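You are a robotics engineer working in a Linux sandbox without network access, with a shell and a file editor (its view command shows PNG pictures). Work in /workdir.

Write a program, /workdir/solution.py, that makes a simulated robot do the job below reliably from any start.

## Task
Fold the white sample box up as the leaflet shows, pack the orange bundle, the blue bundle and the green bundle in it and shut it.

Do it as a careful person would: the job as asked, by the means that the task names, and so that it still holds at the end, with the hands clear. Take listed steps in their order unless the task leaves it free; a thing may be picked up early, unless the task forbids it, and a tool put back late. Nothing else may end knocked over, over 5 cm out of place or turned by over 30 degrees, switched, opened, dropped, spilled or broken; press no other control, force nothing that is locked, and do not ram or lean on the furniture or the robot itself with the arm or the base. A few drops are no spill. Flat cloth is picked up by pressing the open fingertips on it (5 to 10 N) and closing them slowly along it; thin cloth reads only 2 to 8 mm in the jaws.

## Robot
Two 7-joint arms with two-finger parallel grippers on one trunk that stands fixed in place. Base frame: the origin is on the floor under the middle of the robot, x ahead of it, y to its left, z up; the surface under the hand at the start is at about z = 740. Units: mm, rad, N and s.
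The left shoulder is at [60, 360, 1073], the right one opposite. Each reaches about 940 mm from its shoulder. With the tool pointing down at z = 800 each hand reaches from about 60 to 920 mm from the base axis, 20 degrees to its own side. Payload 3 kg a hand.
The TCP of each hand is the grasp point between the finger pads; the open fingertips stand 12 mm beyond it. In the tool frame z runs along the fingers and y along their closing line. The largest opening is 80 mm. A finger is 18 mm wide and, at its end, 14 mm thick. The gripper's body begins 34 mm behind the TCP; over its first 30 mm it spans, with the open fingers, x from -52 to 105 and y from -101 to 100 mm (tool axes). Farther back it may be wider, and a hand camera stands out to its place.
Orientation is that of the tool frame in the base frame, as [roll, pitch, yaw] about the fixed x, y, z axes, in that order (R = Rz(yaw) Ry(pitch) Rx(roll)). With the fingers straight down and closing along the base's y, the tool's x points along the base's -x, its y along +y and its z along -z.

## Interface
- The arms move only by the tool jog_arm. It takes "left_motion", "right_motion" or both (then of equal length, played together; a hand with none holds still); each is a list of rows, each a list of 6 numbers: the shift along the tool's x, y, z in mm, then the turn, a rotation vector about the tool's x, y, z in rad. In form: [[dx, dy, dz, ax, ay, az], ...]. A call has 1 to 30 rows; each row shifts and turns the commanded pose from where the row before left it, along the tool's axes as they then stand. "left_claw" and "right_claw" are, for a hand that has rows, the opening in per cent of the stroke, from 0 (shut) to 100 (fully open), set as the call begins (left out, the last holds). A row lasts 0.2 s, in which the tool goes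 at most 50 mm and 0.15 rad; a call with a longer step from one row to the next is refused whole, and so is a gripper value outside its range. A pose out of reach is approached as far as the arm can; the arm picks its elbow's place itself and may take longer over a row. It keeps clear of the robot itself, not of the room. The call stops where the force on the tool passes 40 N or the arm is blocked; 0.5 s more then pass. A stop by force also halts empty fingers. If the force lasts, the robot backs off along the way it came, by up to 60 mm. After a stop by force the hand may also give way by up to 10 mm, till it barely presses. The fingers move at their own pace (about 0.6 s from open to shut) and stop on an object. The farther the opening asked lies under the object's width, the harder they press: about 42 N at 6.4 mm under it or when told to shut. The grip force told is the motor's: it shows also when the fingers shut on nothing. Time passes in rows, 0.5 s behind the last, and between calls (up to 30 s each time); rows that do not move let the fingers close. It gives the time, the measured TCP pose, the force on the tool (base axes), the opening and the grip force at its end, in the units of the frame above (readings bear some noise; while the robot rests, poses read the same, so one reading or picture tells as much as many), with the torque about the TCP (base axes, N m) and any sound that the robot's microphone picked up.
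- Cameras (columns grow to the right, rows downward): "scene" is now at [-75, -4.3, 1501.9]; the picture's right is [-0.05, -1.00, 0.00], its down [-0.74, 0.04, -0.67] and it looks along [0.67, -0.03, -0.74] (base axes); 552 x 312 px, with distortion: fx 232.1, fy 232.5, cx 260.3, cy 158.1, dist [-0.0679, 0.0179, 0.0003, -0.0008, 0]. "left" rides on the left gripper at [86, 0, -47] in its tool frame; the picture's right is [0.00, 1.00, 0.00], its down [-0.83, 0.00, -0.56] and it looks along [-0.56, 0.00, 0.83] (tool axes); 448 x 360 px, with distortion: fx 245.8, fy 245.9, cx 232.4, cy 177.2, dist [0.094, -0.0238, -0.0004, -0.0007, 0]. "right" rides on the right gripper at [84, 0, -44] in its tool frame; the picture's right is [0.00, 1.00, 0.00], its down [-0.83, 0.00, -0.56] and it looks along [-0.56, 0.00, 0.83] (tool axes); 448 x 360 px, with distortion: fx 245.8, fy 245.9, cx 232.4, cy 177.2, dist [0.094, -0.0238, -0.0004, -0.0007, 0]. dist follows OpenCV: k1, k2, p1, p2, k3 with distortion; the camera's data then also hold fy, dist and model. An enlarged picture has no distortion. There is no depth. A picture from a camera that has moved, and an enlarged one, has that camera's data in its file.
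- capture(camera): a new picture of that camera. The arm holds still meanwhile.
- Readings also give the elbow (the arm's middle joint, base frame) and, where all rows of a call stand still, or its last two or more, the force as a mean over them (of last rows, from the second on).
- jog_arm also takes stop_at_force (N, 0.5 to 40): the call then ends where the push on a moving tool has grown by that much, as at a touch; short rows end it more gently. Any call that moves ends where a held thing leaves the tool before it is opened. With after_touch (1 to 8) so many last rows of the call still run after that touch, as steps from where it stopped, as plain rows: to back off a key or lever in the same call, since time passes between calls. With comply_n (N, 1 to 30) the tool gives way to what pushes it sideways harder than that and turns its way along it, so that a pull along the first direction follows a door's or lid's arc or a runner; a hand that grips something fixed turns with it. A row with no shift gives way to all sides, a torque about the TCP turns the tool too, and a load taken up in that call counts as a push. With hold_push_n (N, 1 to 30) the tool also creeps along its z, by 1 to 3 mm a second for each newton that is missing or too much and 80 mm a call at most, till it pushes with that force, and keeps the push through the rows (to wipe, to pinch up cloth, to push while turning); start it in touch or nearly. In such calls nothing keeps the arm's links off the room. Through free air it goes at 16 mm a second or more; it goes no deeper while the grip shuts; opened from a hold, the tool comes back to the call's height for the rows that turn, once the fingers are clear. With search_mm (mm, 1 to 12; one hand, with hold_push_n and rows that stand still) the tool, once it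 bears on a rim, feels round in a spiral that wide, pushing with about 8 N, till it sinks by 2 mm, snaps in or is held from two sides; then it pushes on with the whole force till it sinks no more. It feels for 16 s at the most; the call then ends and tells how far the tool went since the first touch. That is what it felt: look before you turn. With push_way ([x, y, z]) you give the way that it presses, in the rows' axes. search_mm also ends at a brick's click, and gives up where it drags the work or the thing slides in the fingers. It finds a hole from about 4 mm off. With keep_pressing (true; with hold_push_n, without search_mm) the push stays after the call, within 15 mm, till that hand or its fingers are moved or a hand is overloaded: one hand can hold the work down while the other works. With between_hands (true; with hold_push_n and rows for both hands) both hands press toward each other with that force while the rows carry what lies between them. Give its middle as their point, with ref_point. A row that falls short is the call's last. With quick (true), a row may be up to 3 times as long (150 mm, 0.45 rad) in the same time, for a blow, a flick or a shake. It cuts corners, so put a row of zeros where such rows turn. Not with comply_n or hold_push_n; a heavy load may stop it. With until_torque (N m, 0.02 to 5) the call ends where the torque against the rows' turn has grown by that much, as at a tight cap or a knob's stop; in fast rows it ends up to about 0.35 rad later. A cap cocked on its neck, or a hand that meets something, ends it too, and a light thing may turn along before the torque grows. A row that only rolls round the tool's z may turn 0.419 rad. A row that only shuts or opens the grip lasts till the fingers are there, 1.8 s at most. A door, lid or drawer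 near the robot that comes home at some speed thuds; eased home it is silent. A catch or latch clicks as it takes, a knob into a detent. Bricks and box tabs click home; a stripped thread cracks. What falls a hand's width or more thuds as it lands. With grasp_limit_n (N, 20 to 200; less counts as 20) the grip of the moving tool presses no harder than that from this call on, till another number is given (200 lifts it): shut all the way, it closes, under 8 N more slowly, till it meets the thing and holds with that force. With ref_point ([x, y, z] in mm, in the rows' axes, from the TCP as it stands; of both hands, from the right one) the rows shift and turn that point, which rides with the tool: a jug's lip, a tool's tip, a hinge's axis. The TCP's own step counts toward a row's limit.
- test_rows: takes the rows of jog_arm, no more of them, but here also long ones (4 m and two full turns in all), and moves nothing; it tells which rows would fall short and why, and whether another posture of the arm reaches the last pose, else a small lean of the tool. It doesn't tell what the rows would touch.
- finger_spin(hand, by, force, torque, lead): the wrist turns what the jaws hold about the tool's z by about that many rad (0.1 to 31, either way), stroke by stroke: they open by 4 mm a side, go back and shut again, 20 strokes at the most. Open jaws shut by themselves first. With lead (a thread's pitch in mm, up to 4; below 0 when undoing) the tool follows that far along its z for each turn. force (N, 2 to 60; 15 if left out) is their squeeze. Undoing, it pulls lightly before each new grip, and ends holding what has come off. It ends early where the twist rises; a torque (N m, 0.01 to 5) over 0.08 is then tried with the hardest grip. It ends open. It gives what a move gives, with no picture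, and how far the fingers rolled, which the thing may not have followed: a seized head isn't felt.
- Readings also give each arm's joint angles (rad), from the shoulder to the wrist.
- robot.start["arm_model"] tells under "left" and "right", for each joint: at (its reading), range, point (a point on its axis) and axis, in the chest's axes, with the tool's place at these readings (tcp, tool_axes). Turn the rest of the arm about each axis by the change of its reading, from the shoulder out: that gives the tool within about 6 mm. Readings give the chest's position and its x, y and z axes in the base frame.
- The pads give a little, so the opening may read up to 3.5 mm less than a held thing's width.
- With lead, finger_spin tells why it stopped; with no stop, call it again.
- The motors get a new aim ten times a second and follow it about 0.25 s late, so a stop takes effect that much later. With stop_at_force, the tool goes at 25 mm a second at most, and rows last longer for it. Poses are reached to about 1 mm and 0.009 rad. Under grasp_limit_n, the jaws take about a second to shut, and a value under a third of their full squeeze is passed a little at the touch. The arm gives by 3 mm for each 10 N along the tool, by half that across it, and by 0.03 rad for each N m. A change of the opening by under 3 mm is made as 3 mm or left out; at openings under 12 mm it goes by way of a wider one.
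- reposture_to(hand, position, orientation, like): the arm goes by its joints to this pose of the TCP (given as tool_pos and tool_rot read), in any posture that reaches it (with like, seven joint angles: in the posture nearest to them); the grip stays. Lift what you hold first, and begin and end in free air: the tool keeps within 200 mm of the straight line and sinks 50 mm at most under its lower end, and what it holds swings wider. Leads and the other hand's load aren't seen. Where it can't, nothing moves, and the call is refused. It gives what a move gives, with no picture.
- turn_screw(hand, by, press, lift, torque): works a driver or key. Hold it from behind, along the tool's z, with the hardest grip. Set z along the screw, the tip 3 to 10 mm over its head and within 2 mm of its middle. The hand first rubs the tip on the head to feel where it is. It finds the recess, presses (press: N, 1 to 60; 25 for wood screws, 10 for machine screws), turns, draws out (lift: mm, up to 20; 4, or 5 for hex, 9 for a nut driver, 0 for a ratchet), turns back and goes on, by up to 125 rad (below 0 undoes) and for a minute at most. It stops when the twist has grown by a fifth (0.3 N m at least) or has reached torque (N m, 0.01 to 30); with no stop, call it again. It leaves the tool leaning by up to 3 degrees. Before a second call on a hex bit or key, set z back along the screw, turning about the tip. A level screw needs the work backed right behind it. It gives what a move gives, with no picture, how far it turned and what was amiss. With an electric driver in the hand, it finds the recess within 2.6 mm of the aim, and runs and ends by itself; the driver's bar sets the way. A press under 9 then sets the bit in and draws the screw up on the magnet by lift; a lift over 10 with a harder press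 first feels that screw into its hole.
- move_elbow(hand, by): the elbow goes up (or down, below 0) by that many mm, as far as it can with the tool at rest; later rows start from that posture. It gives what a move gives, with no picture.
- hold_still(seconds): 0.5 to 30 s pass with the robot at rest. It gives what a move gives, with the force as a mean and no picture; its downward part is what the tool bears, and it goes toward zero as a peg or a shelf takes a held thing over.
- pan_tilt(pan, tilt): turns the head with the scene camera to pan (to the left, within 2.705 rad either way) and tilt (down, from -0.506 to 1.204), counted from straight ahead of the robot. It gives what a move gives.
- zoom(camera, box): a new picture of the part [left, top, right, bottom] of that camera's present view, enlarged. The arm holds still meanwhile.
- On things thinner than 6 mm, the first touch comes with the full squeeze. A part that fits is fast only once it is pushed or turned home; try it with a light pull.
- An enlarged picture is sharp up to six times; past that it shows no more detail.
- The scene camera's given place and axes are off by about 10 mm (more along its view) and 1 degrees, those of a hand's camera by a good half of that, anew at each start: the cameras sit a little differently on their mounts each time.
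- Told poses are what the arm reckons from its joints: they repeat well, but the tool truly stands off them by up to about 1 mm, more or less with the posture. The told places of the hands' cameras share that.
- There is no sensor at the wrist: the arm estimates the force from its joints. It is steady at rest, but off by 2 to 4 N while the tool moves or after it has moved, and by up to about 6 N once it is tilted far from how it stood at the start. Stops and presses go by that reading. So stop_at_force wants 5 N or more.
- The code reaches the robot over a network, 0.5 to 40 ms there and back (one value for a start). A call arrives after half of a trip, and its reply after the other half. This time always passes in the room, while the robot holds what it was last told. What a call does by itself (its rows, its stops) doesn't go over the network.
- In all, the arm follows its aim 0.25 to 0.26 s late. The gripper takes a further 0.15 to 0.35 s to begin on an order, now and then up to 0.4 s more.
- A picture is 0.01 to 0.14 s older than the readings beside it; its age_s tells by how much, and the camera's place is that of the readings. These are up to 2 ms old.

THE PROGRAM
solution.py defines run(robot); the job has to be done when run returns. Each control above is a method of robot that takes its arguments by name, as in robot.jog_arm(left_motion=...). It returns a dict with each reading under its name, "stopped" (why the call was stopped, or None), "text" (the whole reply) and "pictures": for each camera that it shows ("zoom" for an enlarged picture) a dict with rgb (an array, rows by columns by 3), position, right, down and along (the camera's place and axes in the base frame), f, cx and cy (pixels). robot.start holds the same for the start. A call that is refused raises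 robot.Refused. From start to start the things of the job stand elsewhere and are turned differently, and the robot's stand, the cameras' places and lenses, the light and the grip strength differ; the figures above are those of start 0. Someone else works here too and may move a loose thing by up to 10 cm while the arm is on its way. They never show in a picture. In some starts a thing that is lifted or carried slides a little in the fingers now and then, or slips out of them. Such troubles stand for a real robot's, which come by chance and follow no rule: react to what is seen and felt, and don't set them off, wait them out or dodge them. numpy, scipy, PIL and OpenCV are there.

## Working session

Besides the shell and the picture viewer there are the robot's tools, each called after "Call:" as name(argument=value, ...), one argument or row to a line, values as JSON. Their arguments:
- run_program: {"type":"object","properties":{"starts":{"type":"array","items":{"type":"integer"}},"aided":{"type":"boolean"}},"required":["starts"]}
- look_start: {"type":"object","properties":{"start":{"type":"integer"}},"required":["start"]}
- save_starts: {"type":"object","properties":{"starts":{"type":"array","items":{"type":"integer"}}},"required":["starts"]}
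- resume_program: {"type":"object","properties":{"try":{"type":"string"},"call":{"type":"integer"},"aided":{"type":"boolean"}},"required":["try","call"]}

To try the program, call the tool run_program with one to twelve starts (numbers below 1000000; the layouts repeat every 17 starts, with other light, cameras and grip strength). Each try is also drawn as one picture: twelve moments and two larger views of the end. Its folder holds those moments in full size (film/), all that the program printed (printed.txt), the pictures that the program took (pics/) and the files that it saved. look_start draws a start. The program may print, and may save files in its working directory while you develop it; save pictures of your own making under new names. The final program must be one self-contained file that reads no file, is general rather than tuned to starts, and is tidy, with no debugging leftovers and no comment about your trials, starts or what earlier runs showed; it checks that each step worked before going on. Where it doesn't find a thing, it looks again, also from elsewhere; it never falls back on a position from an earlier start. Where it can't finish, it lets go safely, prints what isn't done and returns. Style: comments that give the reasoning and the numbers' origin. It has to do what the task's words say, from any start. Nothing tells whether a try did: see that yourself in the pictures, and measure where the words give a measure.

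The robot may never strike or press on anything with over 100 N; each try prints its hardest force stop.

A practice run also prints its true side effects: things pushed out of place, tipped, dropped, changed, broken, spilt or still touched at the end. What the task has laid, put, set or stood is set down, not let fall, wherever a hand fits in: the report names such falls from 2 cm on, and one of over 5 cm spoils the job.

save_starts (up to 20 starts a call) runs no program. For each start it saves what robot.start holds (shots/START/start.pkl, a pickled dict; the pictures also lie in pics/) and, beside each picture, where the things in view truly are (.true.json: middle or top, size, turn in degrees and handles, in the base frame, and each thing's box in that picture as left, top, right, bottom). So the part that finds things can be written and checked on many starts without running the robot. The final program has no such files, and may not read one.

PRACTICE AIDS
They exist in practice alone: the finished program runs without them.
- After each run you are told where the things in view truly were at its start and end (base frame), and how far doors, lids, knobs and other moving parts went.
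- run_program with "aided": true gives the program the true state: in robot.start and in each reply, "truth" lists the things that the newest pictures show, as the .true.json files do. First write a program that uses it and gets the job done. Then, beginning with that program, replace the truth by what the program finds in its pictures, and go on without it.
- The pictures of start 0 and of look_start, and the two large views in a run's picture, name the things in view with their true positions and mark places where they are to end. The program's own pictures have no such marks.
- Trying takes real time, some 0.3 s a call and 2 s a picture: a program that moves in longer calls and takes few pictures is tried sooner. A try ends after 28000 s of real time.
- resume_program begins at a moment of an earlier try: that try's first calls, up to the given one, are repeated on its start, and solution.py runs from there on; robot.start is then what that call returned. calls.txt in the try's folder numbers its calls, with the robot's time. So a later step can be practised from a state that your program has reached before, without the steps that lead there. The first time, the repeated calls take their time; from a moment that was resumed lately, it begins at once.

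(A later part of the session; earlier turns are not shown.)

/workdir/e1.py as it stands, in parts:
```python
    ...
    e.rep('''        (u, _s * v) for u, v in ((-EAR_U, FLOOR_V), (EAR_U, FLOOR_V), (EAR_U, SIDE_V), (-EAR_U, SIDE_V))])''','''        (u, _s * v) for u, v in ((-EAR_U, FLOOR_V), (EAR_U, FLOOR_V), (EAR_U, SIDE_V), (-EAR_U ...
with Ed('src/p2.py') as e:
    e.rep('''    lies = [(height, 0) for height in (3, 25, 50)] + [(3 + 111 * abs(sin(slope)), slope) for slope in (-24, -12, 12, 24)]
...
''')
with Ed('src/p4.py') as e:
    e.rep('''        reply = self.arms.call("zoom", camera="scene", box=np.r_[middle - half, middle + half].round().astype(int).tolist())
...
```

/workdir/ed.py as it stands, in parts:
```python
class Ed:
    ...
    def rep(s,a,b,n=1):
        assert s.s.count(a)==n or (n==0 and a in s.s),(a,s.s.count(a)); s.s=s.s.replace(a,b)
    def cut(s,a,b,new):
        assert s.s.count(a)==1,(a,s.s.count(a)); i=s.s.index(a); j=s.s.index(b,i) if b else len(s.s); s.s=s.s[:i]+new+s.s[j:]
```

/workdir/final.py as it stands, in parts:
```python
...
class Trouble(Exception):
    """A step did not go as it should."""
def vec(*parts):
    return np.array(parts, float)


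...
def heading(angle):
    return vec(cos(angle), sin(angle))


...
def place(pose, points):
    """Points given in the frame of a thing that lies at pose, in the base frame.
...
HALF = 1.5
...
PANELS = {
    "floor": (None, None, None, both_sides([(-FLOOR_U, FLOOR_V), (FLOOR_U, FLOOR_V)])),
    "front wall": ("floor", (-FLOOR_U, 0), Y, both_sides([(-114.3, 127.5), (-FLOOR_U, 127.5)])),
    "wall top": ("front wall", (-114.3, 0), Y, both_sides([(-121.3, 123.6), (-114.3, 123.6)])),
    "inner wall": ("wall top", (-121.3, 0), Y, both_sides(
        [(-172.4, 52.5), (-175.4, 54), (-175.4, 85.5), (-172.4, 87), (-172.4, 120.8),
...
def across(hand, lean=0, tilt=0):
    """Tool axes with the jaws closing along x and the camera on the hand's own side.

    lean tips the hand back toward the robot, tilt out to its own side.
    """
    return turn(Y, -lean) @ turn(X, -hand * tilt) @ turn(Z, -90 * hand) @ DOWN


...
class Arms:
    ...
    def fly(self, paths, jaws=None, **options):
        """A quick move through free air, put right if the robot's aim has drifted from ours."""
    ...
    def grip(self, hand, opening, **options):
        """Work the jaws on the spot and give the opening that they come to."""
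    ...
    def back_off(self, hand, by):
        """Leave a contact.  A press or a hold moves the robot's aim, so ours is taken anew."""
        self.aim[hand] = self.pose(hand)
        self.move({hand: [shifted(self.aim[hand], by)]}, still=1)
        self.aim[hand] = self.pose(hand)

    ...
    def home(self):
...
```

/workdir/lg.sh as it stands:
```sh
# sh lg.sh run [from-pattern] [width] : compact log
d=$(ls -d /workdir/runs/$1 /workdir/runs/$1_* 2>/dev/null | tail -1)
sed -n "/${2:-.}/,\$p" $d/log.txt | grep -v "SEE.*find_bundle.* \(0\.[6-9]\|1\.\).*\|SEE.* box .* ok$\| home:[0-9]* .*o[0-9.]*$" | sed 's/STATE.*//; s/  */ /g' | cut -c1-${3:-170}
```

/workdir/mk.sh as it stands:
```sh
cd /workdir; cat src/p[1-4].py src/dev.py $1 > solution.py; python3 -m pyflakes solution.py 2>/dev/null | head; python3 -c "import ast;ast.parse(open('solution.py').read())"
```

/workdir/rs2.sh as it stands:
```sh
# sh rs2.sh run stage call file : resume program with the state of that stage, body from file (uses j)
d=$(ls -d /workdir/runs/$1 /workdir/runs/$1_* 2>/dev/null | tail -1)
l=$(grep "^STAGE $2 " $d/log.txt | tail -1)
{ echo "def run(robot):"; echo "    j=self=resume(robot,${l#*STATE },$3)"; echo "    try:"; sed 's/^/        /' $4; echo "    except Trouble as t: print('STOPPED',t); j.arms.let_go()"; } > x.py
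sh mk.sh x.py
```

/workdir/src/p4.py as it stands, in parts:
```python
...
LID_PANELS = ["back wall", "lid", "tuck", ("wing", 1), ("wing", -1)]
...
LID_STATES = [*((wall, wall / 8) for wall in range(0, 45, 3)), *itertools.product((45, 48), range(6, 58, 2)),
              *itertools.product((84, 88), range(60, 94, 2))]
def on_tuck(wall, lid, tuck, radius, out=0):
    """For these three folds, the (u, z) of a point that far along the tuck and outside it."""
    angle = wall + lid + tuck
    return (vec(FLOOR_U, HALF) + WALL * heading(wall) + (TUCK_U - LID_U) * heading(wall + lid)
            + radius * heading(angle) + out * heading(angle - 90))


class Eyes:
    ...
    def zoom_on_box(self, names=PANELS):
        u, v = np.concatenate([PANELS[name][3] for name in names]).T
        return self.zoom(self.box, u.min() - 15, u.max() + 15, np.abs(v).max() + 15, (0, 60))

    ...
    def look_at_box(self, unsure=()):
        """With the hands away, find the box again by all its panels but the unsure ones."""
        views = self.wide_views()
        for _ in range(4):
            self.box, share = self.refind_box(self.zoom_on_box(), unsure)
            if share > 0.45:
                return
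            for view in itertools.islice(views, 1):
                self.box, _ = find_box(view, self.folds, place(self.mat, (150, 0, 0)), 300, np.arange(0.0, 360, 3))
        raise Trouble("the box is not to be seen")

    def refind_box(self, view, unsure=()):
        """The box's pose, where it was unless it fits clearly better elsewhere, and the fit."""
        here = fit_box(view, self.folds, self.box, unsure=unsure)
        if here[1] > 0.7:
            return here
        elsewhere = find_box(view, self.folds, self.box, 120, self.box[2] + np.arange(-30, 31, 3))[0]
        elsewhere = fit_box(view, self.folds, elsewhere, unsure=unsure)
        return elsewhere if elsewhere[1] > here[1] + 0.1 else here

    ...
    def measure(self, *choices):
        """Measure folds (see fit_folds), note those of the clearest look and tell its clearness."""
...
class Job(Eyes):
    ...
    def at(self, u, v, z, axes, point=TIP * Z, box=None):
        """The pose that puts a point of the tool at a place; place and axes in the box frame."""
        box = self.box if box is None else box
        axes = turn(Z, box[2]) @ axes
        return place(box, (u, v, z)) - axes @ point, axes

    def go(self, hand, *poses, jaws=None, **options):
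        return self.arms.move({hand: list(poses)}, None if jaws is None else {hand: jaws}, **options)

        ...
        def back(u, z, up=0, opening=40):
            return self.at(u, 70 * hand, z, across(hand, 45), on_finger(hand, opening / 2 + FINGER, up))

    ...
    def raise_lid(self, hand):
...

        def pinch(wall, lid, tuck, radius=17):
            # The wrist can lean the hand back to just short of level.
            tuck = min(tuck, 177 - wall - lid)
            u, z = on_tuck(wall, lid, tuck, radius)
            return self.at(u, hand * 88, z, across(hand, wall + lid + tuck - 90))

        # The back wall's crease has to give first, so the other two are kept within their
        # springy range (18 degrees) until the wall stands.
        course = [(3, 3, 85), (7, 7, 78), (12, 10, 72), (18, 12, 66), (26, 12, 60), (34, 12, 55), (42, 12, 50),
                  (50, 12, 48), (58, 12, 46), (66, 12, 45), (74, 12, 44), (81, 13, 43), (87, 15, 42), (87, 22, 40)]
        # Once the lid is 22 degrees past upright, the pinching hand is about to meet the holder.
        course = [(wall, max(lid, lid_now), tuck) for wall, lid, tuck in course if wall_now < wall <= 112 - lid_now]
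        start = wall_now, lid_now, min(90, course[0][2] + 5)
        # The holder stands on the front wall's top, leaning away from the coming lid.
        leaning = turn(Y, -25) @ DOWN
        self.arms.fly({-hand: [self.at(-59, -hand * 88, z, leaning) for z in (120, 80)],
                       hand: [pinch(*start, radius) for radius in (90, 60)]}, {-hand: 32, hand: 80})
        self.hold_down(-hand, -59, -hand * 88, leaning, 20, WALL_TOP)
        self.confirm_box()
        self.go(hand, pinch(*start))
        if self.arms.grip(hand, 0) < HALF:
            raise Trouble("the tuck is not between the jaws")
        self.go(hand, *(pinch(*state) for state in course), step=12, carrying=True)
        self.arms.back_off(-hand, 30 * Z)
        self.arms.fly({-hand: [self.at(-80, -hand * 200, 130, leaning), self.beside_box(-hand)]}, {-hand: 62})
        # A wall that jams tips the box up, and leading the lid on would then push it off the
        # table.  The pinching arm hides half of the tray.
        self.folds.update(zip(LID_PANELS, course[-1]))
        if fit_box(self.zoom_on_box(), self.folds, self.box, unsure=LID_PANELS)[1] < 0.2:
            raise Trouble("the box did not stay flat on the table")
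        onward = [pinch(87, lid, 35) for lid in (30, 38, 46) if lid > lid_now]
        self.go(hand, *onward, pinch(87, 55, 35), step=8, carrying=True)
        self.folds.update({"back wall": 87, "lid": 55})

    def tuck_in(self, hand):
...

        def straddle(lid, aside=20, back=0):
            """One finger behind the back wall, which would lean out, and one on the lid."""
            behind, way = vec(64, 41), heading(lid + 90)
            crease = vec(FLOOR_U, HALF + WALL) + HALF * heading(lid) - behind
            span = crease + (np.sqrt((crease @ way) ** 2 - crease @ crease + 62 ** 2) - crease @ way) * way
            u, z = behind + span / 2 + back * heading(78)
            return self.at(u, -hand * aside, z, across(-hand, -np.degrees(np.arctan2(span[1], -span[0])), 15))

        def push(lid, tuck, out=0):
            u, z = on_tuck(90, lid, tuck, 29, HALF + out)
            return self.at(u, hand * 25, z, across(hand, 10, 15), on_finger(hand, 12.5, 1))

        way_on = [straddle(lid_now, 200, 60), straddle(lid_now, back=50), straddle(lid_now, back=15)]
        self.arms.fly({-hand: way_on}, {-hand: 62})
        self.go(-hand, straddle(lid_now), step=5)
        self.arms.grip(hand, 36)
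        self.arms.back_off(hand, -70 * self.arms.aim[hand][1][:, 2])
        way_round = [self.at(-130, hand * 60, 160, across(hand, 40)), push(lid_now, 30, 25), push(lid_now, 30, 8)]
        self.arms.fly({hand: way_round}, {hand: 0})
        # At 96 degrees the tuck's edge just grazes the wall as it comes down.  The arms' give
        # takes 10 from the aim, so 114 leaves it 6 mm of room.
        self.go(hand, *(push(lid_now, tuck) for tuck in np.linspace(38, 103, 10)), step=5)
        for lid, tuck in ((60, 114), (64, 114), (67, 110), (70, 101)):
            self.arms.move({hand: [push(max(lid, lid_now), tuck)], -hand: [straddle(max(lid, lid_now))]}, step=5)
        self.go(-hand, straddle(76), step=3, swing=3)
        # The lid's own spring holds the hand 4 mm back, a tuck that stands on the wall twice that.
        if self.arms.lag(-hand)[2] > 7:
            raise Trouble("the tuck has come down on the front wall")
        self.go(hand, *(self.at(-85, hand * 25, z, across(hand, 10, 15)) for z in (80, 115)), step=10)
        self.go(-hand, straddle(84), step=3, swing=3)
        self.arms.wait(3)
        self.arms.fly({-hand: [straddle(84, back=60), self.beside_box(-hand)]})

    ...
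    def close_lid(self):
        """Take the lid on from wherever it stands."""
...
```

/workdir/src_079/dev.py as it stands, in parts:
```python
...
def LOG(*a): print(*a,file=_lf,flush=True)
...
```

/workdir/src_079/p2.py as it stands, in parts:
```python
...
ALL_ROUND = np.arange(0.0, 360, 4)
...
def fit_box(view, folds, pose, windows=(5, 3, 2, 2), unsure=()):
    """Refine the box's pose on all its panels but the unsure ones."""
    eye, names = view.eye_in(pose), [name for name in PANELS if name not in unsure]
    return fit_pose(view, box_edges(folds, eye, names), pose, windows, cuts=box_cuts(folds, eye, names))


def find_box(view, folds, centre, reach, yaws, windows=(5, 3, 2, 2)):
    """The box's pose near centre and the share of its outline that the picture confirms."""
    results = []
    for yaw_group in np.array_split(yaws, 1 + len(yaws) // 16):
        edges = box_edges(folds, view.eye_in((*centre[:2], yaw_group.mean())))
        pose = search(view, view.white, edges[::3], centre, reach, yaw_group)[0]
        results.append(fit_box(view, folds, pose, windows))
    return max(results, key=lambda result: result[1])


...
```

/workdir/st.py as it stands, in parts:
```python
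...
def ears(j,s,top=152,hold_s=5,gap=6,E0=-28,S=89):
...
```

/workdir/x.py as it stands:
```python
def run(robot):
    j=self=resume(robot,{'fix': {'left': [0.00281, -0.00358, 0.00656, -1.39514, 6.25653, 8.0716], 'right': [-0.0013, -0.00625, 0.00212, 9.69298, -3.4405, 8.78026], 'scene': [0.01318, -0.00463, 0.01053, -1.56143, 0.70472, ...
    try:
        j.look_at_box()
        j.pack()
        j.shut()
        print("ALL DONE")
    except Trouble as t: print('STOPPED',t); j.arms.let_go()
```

View /workdir/v/a.png

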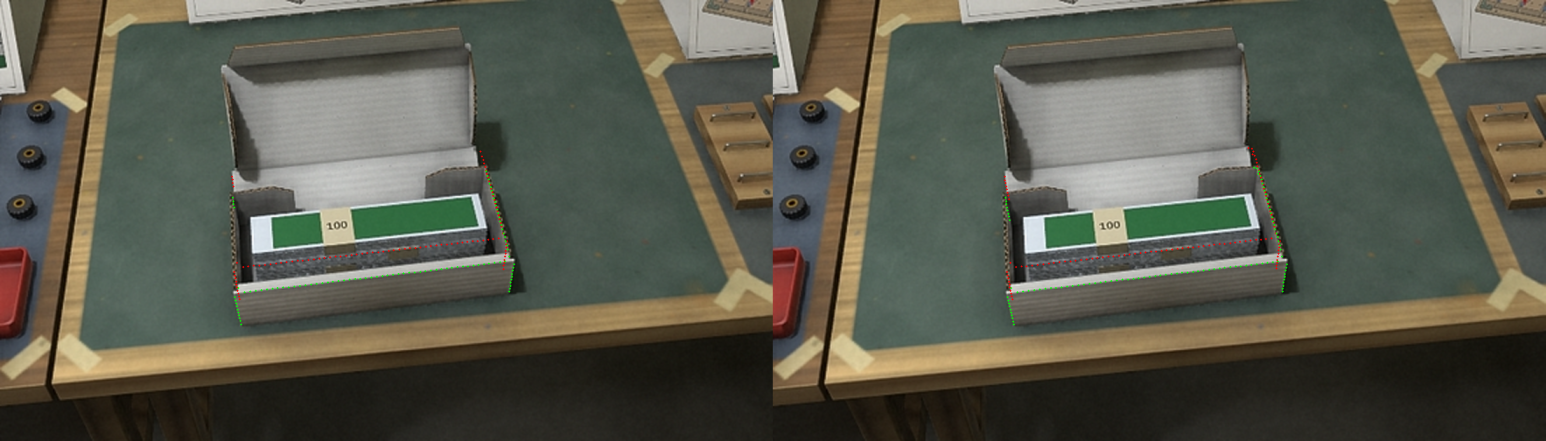

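```bash
cd /workdir && python3 - <<'E'
from ed import Ed
with Ed('src/p2.py') as e:
    e.rep('''def find_box(view, folds, centre, reach, yaws, windows=(5, 3, 2, 2)):
    """The box's pose near centre and the share of its outline that the picture confirms."""
    results = []
''','''def find_box(view, folds, centre, reach, yaws, windows=(5, 3, 2, 2), unsure=()):
    """The box's pose near centre and the share of its outline that the picture confirms."""
    results, names = [], [name for name in PANELS if name not in unsure]
''')
    e.rep('''yaw_group.mean())))
        pose = search''','''yaw_group.mean())), names)
        pose = search''')
    e.rep("results.append(fit_box(view, folds, pose, windows))","results.append(fit_box(view, folds, pose, windows, unsure))")
with Ed('src/p4.py') as e:
    e.rep("self.box, _ = find_box(view, self.folds, place(self.mat, (150, 0, 0)), 300, np.arange(0.0, 360, 3))",
          "self.box, _ = find_box(view, self.folds, place(self.mat, (150, 0, 0)), 300, ALL_ROUND, unsure=unsure)")
    e.rep('''        elsewhere = find_box(view, self.folds, self.box, 120, self.box[2] + np.arange(-30, 31, 3))[0]
        elsewhere = fit_box(view, self.folds, elsewhere, unsure=unsure)
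''','''        elsewhere = find_box(view, self.folds, self.box, 120, self.box[2] + np.arange(-30, 31, 3), unsure=unsure)
        elsewhere = fit_box(view, self.folds, elsewhere[0], unsure=unsure)
''')
    e.cut('''        def pinch(wall, lid, tuck, radius=17):''','''        # The holder stands on the front wall's top''','''        def pinch(wall, lid, tuck, radius):
            # The wrist can lean the hand back to just short of level.
            tuck = min(tuck, 177 - wall - lid)
            u, z = on_tuck(wall, lid, tuck, radius)
            return self.at(u, hand * 88, z, across(hand, wall + lid + tuck - 90))

        # The back wall's crease has to give first, so the other two are kept within their
        # springy range (18 degrees) until the wall stands.
        course = [(3, 3, 85), (7, 7, 78), (12, 10, 72), (18, 12, 66), (26, 12, 60), (34, 12, 55), (42, 12, 50),
                  (50, 12, 48), (58, 12, 46), (66, 12, 45), (74, 12, 44), (81, 13, 43), (87, 15, 42), (87, 22, 40),
                  (87, 30, 35), (87, 38, 35), (87, 46, 35), (87, 55, 35)]
        # That range begins where the lid now rests; a slack lid would pull the box off the
        # table.  Past 50 degrees on a leaning wall, the wings would come down on the ears.
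        course = [(wall, max(lid, lid_now, min(lid + lid_now, 50)), tuck) for wall, lid, tuck in course
                  if wall > wall_now]
        # Once the lid is 22 degrees past upright, the pinching hand is about to meet the holder.
        held = [state for state in course if state[0] + state[1] <= 112]
        start, depth = (wall_now, lid_now, min(90, course[0][2] + 5)), 17
''')
    e.cut('''        self.go(hand, pinch(*start))''','''        self.arms.back_off(-hand, 30 * Z)''','''        self.go(hand, pinch(*start, depth))
        # The tuck's edge clings to the pad that stands it up, and pushes the hand back.  So
        # the jaws pause before they squeeze, and what is left of that is allowed for.
        before, axes = self.arms.pose(hand)
        self.arms.grip(hand, 10)
        if self.arms.grip(hand, 0) < HALF:
            raise Trouble("the tuck is not between the jaws")
        depth += (before - self.arms.pose(hand)[0]) @ axes[:, 2]
        self.go(hand, *(pinch(*state, depth) for state in held), step=12, carrying=True)
''')
    e.rep("self.folds.update(zip(LID_PANELS, course[-1]))","self.folds.update(zip(LID_PANELS, held[-1]))")
    e.rep('''        onward = [pinch(87, lid, 35) for lid in (30, 38, 46) if lid > lid_now]
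        self.go(hand, *onward, pinch(87, 55, 35), step=8, carrying=True)
''','''        self.go(hand, *(pinch(*state, depth) for state in course[len(held):]), step=8, carrying=True)
''')
    e.rep('''        def straddle(lid, aside=20, back=0):''','''        def straddle(lid, back=0, up=0, aside=20):''')
    e.rep("u, z = behind + span / 2 + back * heading(78)","u, z = behind + span / 2 + (back, up)")
    e.rep('''        way_on = [straddle(lid_now, 200, 60), straddle(lid_now, back=50), straddle(lid_now, back=15)]
        self.arms.fly({-hand: way_on}, {-hand: 62})
        self.go(-hand, straddle(lid_now), step=5)
''','''        # The far finger comes down well behind the wall, in case that leans, and then stands it up.
        way_on = [straddle(lid_now, 14, 60, 200), straddle(lid_now, 14, 50), straddle(lid_now, 14, 18)]
        self.arms.fly({-hand: way_on}, {-hand: 62})
        self.go(-hand, straddle(lid_now, 12, 2), straddle(lid_now), step=5)
''')
    e.rep("straddle(84, back=60)","straddle(84, 12, 60)")
E
sh rs.sh 080_start1022 shut
```

```text
/workdir/runs/080_start1022 381
```

Call:
resume_program(
  try="080_start1022",
  call=381,
  aided=true,
)

```text
start 1022: the program ran to its end; ended at 701 s after 56 calls; force stops 0; side effects: none; picture: runs/081_start1022/film.png
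truly, at the start (base frame, mm): white sample box middle [660.0, -161.0, 741.0], turned 92.0 degrees; orange bundle middle [646.0, 133.0, 748.0], turned -4.0 degrees; white sample box inside top [659.0, -161.0, 743.0], turned 92.0 degrees; blue bundle middle [666.0, -375.0, 748.0], turned -5.0 degrees; green bundle middle [581.0, 207.0, 748.0], turned 0.0 degrees; white sample box left back ear middle [577.0, -317.0, 741.0], turned to 0.0 degrees (shut 90.0, open 0.0); white sample box right side middle [656.0, -8.0, 741.0], turned to 0.0 degrees (shut 90.0, open 0.0); white sample box left lid wing middle [490.0, -308.0, 741.0], turned to 0.0 degrees (shut 90.0, open 0.0); white sample box right front ear middle [743.0, -6.0, 741.0], turned to -0.0 degrees (shut 90.0, open 0.0); wire staple middle [550.0, -455.0, 757.0], turned -90.0 degrees; white sample box right back ear middle [568.0, -11.0, 741.0], turned to 0.0 degrees (shut 90.0, open 0.0); white sample box left side middle [665.0, -314.0, 741.0], turned to 0.0 degrees (shut 90.0, open 0.0); wire staple middle [595.0, -455.0, 757.0], turned -90.0 degrees; wire staple middle [640.0, -455.0, 757.0], turned -90.0 degrees; white sample box back wall middle [572.0, -164.0, 741.0], turned to -0.0 degrees (shut 90.0, open 0.0); white sample box lid middle [489.0, -166.0, 741.0], turned to -0.0 degrees (shut 90.0, open 0.0)
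truly, at the end (base frame, mm): white sample box middle [525.0, -41.0, 741.0], turned -88.0 degrees; orange bundle middle [528.0, -42.0, 751.0], turned -88.0 degrees; green bundle middle [529.0, -41.0, 783.0], turned -88.0 degrees; wire staple middle [550.0, -455.0, 757.0], turned -90.0 degrees; scrap tray middle [490.0, 410.0, 752.0], turned -90.0 degrees; wire staple middle [595.0, -455.0, 757.0], turned -90.0 degrees; wire staple middle [640.0, -455.0, 757.0], turned -90.0 degrees; black thumb nut middle [600.0, 308.0, 747.0], turned -90.0 degrees; clamp bar middle [670.0, 365.0, 744.0], turned 0.0 degrees; long squeegee middle [663.0, 540.0, 768.0], turned -90.0 degrees; black thumb nut middle [670.0, 308.0, 747.0], turned -90.0 degrees; notched rail middle [520.0, -655.0, 753.0], turned -90.0 degrees; white sample box right lid wing middle [533.0, -161.0, 776.0], turned to 94.9 degrees (shut 90.0, open 0.0); white sample box right side middle [529.0, -167.0, 768.0], turned to 90.3 degrees (shut 90.0, open 0.0); new rubber middle [484.0, 675.0, 744.0], turned -90.0 degrees; black thumb nut middle [740.0, 308.0, 747.0], turned -90.0 degrees
truly, parts that move: white sample box left back ear turns from 90 (shut) to 0 (open) degrees: 0 at the start, -58 to 148.4 on the way, 89.5 at the end; white sample box right side turns from 90 (shut) to 0 (open) degrees: 0 at the start, 0 to 153.4 on the way, 90.3 at the end; white sample box left lid wing turns from 90 (shut) to 0 (open) degrees: 0 at the start, 0 to 162.6 on the way, 95.9 at the end; white sample box right front ear turns from 90 (shut) to 0 (open) degrees: -0 at the start, -53.9 to 146.8 on the way, 89.6 at the end; white sample box right back ear turns from 90 (shut) to 0 (open) degrees: 0 at the start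, -53.8 to 148.5 on the way, 89.5 at the end; white sample box left side turns from 90 (shut) to 0 (open) degrees: 0 at the start, 0 to 154.6 on the way, 90.4 at the end; white sample box back wall turns from 90 (shut) to 0 (open) degrees: -0 at the start, -0.1 to 90.5 on the way, 87.6 at the end; white sample box lid turns from 90 (shut) to 0 (open) degrees: -0 at the start, -0 to 92 on the way, 92 at the end
```

```bash
cd /workdir && sh lg.sh 081_start1022 "STAGE shut" 190 | grep -v "SEE measure\|centre_box" | sed 's/or=([^)]*)//;s/bl=([^)]*)//;s/gr=([^)]*)//'
cat > b.py <<'E'
j.folds.update({"back wall": 87.5, "lid": 92, "tuck": 88}); j.box=vec(527,-37,2); j.arms.home()
j.look_at_box(LID_PANELS); j.measure((["back wall","lid"],LID_STATES),(["tuck"],(48,56)),([("wing",1),("wing",-1)],[96])); LOG(j.folds); j.close_lid(); j.arms.home(); j.zoom_on_box()
E
sh rs2.sh 080_start1022 shut 419 b.py
```

```text
STAGE shut call 382 
#399 t626 raise_lid:1663 l F[-1 0 0] d[ 0.8 -0.7 -1.3] o31.5 LIM7:0.13 r F[ 1 -1 -1] d[-0.5 2. 1. ] o80.0 RW=96.2 TK=47.0
#400 t627 raise_lid:1663 r F[-2 1 0] d[ 0.4 -0.4 -0.1] o80.0
#401 t629 hold_down:1065 l F[-2 2 7] d[ 2. -0.4 1.9] o31.7 LIM7:0.08
#402 t631 hold_down:1067 l F[-1 4 18] d[ 2. -0.4 1.7] o31.5 LIM7:0.07
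#404 t632 raise_lid:1667 l F[-3 5 22] d[ 2.1 -0.5 1.7] o31.5 r F[ 0 -1 0] d[ 0.4 0.1 -0.9] o80.0
#405 t635 raise_lid:1671 l F[ 0 3 17] d[ 2. -0.5 1.7] o31.5 r F[4 0 1] d[ 1.7 -0.8 0.1] o10.7  TK=80.9
#406 t637 raise_lid:1672 l F[-3 4 18] d[ 2. -0.5 1.7] o31.5 r F[0 0 2] d[ 0.3 -0.7 0.4] o2.7 TK=89.3
#407 t643 raise_lid:1675 l F[-2 4 21] d[ 2.1 -0.8 1.6] o31.5 r F[2 2 3] d[ 1. -0.9 0.2] o2.7 box=(526,-41,0,0)   TK=44.5 LW=96.7 LID=9.7 LB=89.4 BW
#408 t644 raise_lid:1675 l F[-2 4 20] d[ 2.1 -0.9 1.6] o31.5 r F[2 3 5] d[ 0.9 -0.9 0.2] o2.9 TK=42.7 LID=16.6 LB=90.0
#409 t645 raise_lid:1676 l F[ 0 0 -2] d[-0.4 0.7 -7.9] o31.5 LIM7:0.13 box=(526,-42,0,0)    TK=43.4 LID=16.1
#410 t649 raise_lid:1677 l F[-1 0 -1] d[ 0.2 -0.5 0.8] o61.5 r F[ 1 -1 8] d[ 1.5 -2.7 0.6] o2.9 box=(525,-42,0,0)    TK=43.9 
 FLAT 0.56 [-0.7 -2.8 -0.8]
#412 t652 raise_lid:1683 r F[ 2 -1 6] d[ 1. -2.2 0.3] o2.9 TK=36.9 LID=54.9 RB=89.4 BW=86.5
#413 t655 tuck_in:1704 l F[ 0 -1 2] d[0.7 1.1 0.5] o61.5 LID=56.4 BW=85.6 TK=35.8 LB=89.4
#414 t657 tuck_in:1705 l F[7 0 4] d[4. 2.2 2.6] o60.9    LID=53.8 BW=88.7 TK=35.1
#415 t659 tuck_in:1706 r F[ 3 -1 0] d[ 1.1 -2.6 -1.3] o35.9 box=(524,-42,0,0)    BW=90.5 LB=90.0 TK=38.8
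#416 t661 tuck_in:1707 r F[ 2 -1 0] d[0.4 0.5 0.7] o35.9  RB=90.0
#417 t664 tuck_in:1709 r F[ 1 0 -1] d[-0.4 -0.3 0.1] o0.0 box=(523,-42,0,0)    LID=53.1
#418 t666 tuck_in:1712 r F[-4 -2 4] d[-1.3 -0.2 0.2] o0.0 box=(524,-42,1,0)    TK=93.4 LID=64.9 BW=83.8 LB=89.3
#419 t668 tuck_in:1714 l F[3 0 1] d[1.8 1.8 0.9] o62.2 r F[-4 -1 2] d[-1.4 0.2 0.6] o0.0 box=(524,-41,1,0)    TK=104.8 LID=68
#420 t668 tuck_in:1714 l F[ 3 0 -1] d[1.6 1.5 0.9] o62.4 r F[-3 0 2] d[-1. -0.2 0.5] o0.0 box=(525,-41,2,0)    LID=71.7 BW=85
#421 t669 tuck_in:1714 l F[4 0 2] d[1.5 1.1 1. ] o61.9 r F[-4 -3 2] d[-1. -0.3 -0.6] o0.0 box=(525,-42,2,0)  TK=101.1 LID=74.8 BW=85.7
#422 t670 tuck_in:1714 l F[3 0 1] d[0.8 1. 0.9] o62.2 r F[-1 -1 1] d[-0.2 0.1 0.3] o0.0 box=(525,-41,2,0)   TK=95.1 LID=76.5
#423 t671 tuck_in:1715 l F[ 3 -1 6] d[2.2 0.5 4.2] o61.3 TK=95.7 BW=86.6
#424 t673 tuck_in:1719 r F[ 1 0 -1] d[-0.1 -0.1 0.1] o0.0  LID=77.1 RB=89.5
#425 t674 tuck_in:1720 l F[ 1 -1 2] d[0.9 0.6 2.4] o61.5   LID=85.0 BW=88.4 TK=93.5
#426 t678 tuck_in:1721 hold_still
#427 t680 tuck_in:1722 l F[0 0 1] d[-0. 0.5 1.9] o61.5 TK=92.1 LID=86.1 BW=87.1
#428 t681 press_lid:1729 r F[1 0 0] d[-0.1 -0.2 -0.2] o0.0
#429 t683 press_lid:1731 r F[ 0 1 -1] d[-0.5 0.2 -0.5] o0.0 LID=92.0 TK=87.7 BW=87.6 RW=94.9
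#430 t692 press_lid:1732 hold_still
#431 t693 press_lid:1733 r F[ 1 0 -1] d[-0.4 0.5 -1. ] o0.0
#432 t694 press_lid:1734 r F[ 1 -1 0] d[-0.4 -0.5 0.6] o0.0
 SEE shut:1787 fit_folds LID 92.0(92.0) 0.94
```

Call:
resume_program(
  try="080_start1022",
  call=419,
  aided=true,
)

```text
start 1022: the program ran to its end; ended at 752 s after 41 calls; force stops 1, the hardest at 41 N; side effects: none; picture: runs/082_start1022/film.png
truly, at the start (base frame, mm): white sample box middle [660.0, -161.0, 741.0], turned 92.0 degrees; orange bundle middle [646.0, 133.0, 748.0], turned -4.0 degrees; white sample box inside top [659.0, -161.0, 743.0], turned 92.0 degrees; blue bundle middle [666.0, -375.0, 748.0], turned -5.0 degrees; green bundle middle [581.0, 207.0, 748.0], turned 0.0 degrees; white sample box left back ear middle [577.0, -317.0, 741.0], turned to 0.0 degrees (shut 90.0, open 0.0); white sample box right side middle [656.0, -8.0, 741.0], turned to 0.0 degrees (shut 90.0, open 0.0); white sample box left lid wing middle [490.0, -308.0, 741.0], turned to 0.0 degrees (shut 90.0, open 0.0); white sample box right front ear middle [743.0, -6.0, 741.0], turned to -0.0 degrees (shut 90.0, open 0.0); wire staple middle [550.0, -455.0, 757.0], turned -90.0 degrees; white sample box right back ear middle [568.0, -11.0, 741.0], turned to 0.0 degrees (shut 90.0, open 0.0); white sample box left side middle [665.0, -314.0, 741.0], turned to 0.0 degrees (shut 90.0, open 0.0); wire staple middle [595.0, -455.0, 757.0], turned -90.0 degrees; wire staple middle [640.0, -455.0, 757.0], turned -90.0 degrees; white sample box back wall middle [572.0, -164.0, 741.0], turned to -0.0 degrees (shut 90.0, open 0.0); white sample box lid middle [489.0, -166.0,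 741.0], turned to -0.0 degrees (shut 90.0, open 0.0)
truly, at the end (base frame, mm): white sample box middle [525.0, -35.0, 741.0], turned -84.0 degrees; blue bundle middle [527.0, -37.0, 767.0], turned 95.0 degrees; green bundle middle [529.0, -36.0, 783.0], turned -85.0 degrees; wire staple middle [550.0, -455.0, 757.0], turned -90.0 degrees; scrap tray middle [490.0, 410.0, 752.0], turned -90.0 degrees; wire staple middle [595.0, -455.0, 757.0], turned -90.0 degrees; wire staple middle [640.0, -455.0, 757.0], turned -90.0 degrees; black thumb nut middle [600.0, 308.0, 747.0], turned -90.0 degrees; clamp bar middle [670.0, 365.0, 744.0], turned 0.0 degrees; long squeegee middle [663.0, 540.0, 768.0], turned -90.0 degrees; black thumb nut middle [670.0, 308.0, 747.0], turned -90.0 degrees; notched rail middle [520.0, -655.0, 753.0], turned -90.0 degrees; white sample box right lid wing middle [542.0, -155.0, 776.0], turned to 93.5 degrees (shut 90.0, open 0.0); white sample box right side middle [538.0, -161.0, 768.0], turned to 90.3 degrees (shut 90.0, open 0.0); new rubber middle [484.0, 675.0, 744.0], turned -90.0 degrees; black thumb nut middle [740.0, 308.0, 747.0], turned -90.0 degrees
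truly, parts that move: white sample box left back ear turns from 90 (shut) to 0 (open) degrees: 0 at the start, 0 to 91.2 on the way, 89.5 at the end; white sample box right side turns from 90 (shut) to 0 (open) degrees: 0 at the start, 0 to 90.7 on the way, 90.3 at the end; white sample box left lid wing turns from 90 (shut) to 0 (open) degrees: 0 at the start, 0 to 96.5 on the way, 94.4 at the end; white sample box right front ear turns from 90 (shut) to 0 (open) degrees: -0 at the start, -0 to -0 on the way, -0 at the end; white sample box right back ear turns from 90 (shut) to 0 (open) degrees: 0 at the start, 0 to 91.4 on the way, 89.5 at the end; white sample box left side turns from 90 (shut) to 0 (open) degrees: 0 at the start, 0 to 90.4 on the way, 90.4 at the end; white sample box back wall turns from 90 (shut) to 0 (open) degrees: -0 at the start, -0 to 87.6 on the way, 87.6 at the end; white sample box lid turns from 90 (shut) to 0 (open) degrees: -0 at the start, -0 to 91.8 on the way, 91.8 at the end
```

```bash
cd /workdir && cat > lg2.sh <<'E'
# sh lg2.sh run : log without bundle poses
grep -v "SEE measure\|centre_box" runs/$1/log.txt | grep -v "^STAGE" | sed 's/or=([^)]*)//;s/bl=([^)]*)//;s/gr=([^)]*)//;s/  */ /g' | cut -c1-${2:-180}
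E
sh lg2.sh 082_start1022 | grep -v "^{" ; grep "^{" runs/082_start1022/log.txt | cut -c250-500
```

```text
#420 t669 picture:855 capture box=(527,-36,2,0) RW=96.0 RS=90.3
#421 t670 home:754 l F[-2 0 0] d[ 0.6 -0.6 0. ] o77.5 r F[-1 -2 0] d[-0.1 -0.4 0. ] o18.9
#422 t673 home:757 reposture_to
#423 t679 home:757 reposture_to
 SEE look_at_box box [526.7 -36.4 2.4] 0.90 err [-0.8 0.1 0.4] ok
#426 t683 raise_lid:1663 l F[-1 0 -1] d[-0.5 0.5 -0.6] o31.9 r F[ 1 0 -1] d[-0.6 0.8 0.9] o79.8 WT=81.7 LS=90.4 TK=47.5 IW=97.4 FW=89.5 LB=86.9 LID=32.3 LW=96.5 RB=86.9 BW=41.6
#427 t686 hold_down:1065 l F[-2 0 2] d[-0.7 0.2 1. ] o31.9
#428 t687 hold_down:1067 l F[-4 4 23] d[-0.3 0.2 0.7] o31.9 box=(527,-37,2,0) FW=90.0
 SEE confirm_box box [527.1 -36.5 2.5] 0.40 err [-0.4 1. 0.5] ok
#430 t688 raise_lid:1667 l F[-4 3 19] d[-0.2 0.4 1. ] o31.9 r F[ 2 0 -1] d[-0.9 0.5 0.4] o79.8
#431 t690 raise_lid:1671 l F[-4 4 19] d[-0.2 0.4 1. ] o31.9 r F[ 0 -1 0] d[-0.8 0.9 0.5] o10.5 TK=46.8 LID=31.3 BW=41.0
#432 t693 raise_lid:1672 l F[-4 3 19] d[-0.3 0.3 1. ] o31.9 r F[-1 -1 1] d[-0.6 1.2 0.7] o2.7 TK=50.7 LID=28.4 BW=42.0
#433 t696 raise_lid:1675 l F[-4 1 22] d[-0.5 -0. 0.7] o31.9 r F[ 5 0 -2] d[0.3 0.7 1.9] o2.7 TK=43.8 LID=35.4 LB=88.8 RB=88.8
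#434 t697 raise_lid:1676 l F[-2 1 -1] d[ 0.5 0.2 -8. ] o31.9 box=(526,-37,2,0) FW=89.5
#435 t700 raise_lid:1677 l F[0 0 0] d[-0.6 0.9 0.1] o61.9 box=(524,-37,2,0) TK=45.0 LID=36.3 BW=72.0
 FLAT 0.55 [-3.6 -0.5 -0.5]
#437 t704 raise_lid:1683 r F[ 6 0 10] d[2. 0.4 5.4] o2.9 LIM5:0.15 box=(516,-38,2,0) RW=95.1 TK=42.7 LID=57.8 RB=90.9 BW=79.0 LW=95.7
#438 t706 tuck_in:1704 l F[0 0 1] d[-0.3 0.5 1.1] o61.9 box=(517,-38,2,0) BW=80.6 RW=93.8 TK=40.1 LB=91.2 LW=94.7 RB=91.4
#439 t708 tuck_in:1705 l F[9 0 4] d[3.7 1.7 2.1] o61.1 box=(516,-37,3,0) LID=58.5 BW=81.4 LB=90.1 TK=38.3 RB=90.3
#440 t711 tuck_in:1706 r F[2 0 2] d[-0.3 0.9 0.5] o35.9 LID=56.2 BW=85.0 LB=89.4 RB=89.4
#441 t712 tuck_in:1707 r F[ 4 1 -1] d[-0.5 -0.6 0.5] o35.9 LID=55.7
#442 t715 tuck_in:1709 r F[ 0 0 -1] d[-0. -0. -0.4] o0.0 TK=44.6 BW=87.5 LID=53.0
#443 t718 tuck_in:1712 r F[-4 -1 3] d[-1.1 -0.1 0.2] o0.0 box=(525,-36,5,0) TK=90.1 LID=66.1 BW=84.0
#444 t719 tuck_in:1714 l F[ 4 0 -1] d[1.7 1.7 0.6] o62.8 r F[-5 -2 3] d[-0.3 0.3 0.5] o0.0 box=(526,-35,5,0) TK=102.8 LID=69.7 BW=84.8
#445 t720 tuck_in:1714 l F[ 2 -1 1] d[2.2 1.1 0.4] o62.4 r F[-5 -2 2] d[-0.8 -0.1 0.3] o0.0 box=(527,-35,5,0) TK=101.9 LID=73.0 BW=85.4
#446 t721 tuck_in:1714 l F[2 0 1] d[1.6 1.6 0.3] o62.4 r F[-4 -1 1] d[-0.2 0.1 0.5] o0.0 TK=98.0 LID=75.5
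#447 t722 tuck_in:1714 l F[2 0 1] d[0.5 1.1 0.5] o62.4 r F[ 0 -1 0] d[ 0.7 0. -0.6] o0.0 box=(526,-35,6,0) TK=95.1 LID=77.0 BW=86.1
#448 t723 tuck_in:1715 l F[2 0 4] d[1.1 0.7 2.3] o61.9 LID=79.1
#449 t725 tuck_in:1719 r F[ 0 -1 0] d[ 0.1 0.3 -1. ] o0.0
#450 t726 tuck_in:1720 l F[ 1 -1 3] d[ 0.5 -0.1 1.7] o61.7 box=(525,-35,6,0) LID=86.7 BW=87.3 TK=91.8
#451 t729 tuck_in:1721 hold_still
#452 t732 tuck_in:1722 l F[-2 0 -1] d[-0.1 -0.3 0.4] o61.9
#453 t733 press_lid:1729 r F[0 2 0] d[ 0. 0. -0.1] o0.0
#454 t736 press_lid:1731 r F[2 0 1] d[ 0.3 -0.1 0.4] o0.0 LID=91.5 TK=88.2
#455 t744 press_lid:1732 hold_still
#456 t745 press_lid:1733 r F[2 0 0] d[-0.2 0.5 -0.9] o0.0
#457 t746 press_lid:1734 r F[ 0 0 -1] d[ 0.3 -0.3 0.6] o0.0
#458 t749 home:754 l F[-1 1 0] d[-1.1 0.9 -0.3] o61.9 r F[-2 0 -1] d[ 0.6 0.2 -1.2] o0.0
#459 t752 home:757 reposture_to
```

```bash
cd /workdir; sh mk.sh; awk 'length>120{print FILENAME": "FNR": "length}' src/p[1-4].py; cat sm.sh
```

```text
# sh sm.sh run-prefix : what is out of the ordinary in each try
for d in /workdir/runs/$1*; do echo "== ${d##*/} $(grep '^#' $d/log.txt | tail -1 | cut -d' ' -f1,2)"
grep "PRINT\|STOP\|BAD\|SHORT\|calibrate\b.* 0\.[0-7]\|fit_folds.* \(0\.[0-3].\|-0...\)$" $d/log.txt | grep -v "\(curl\|lock\)_front.*\(held thing\|SHORT\)\|packed and shut" | sed 's/  */ /g; s/; the commanded pose.*//; s/(the readings.*//' | cut -c1-${2:-190} | head -${3:-14}; done
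```

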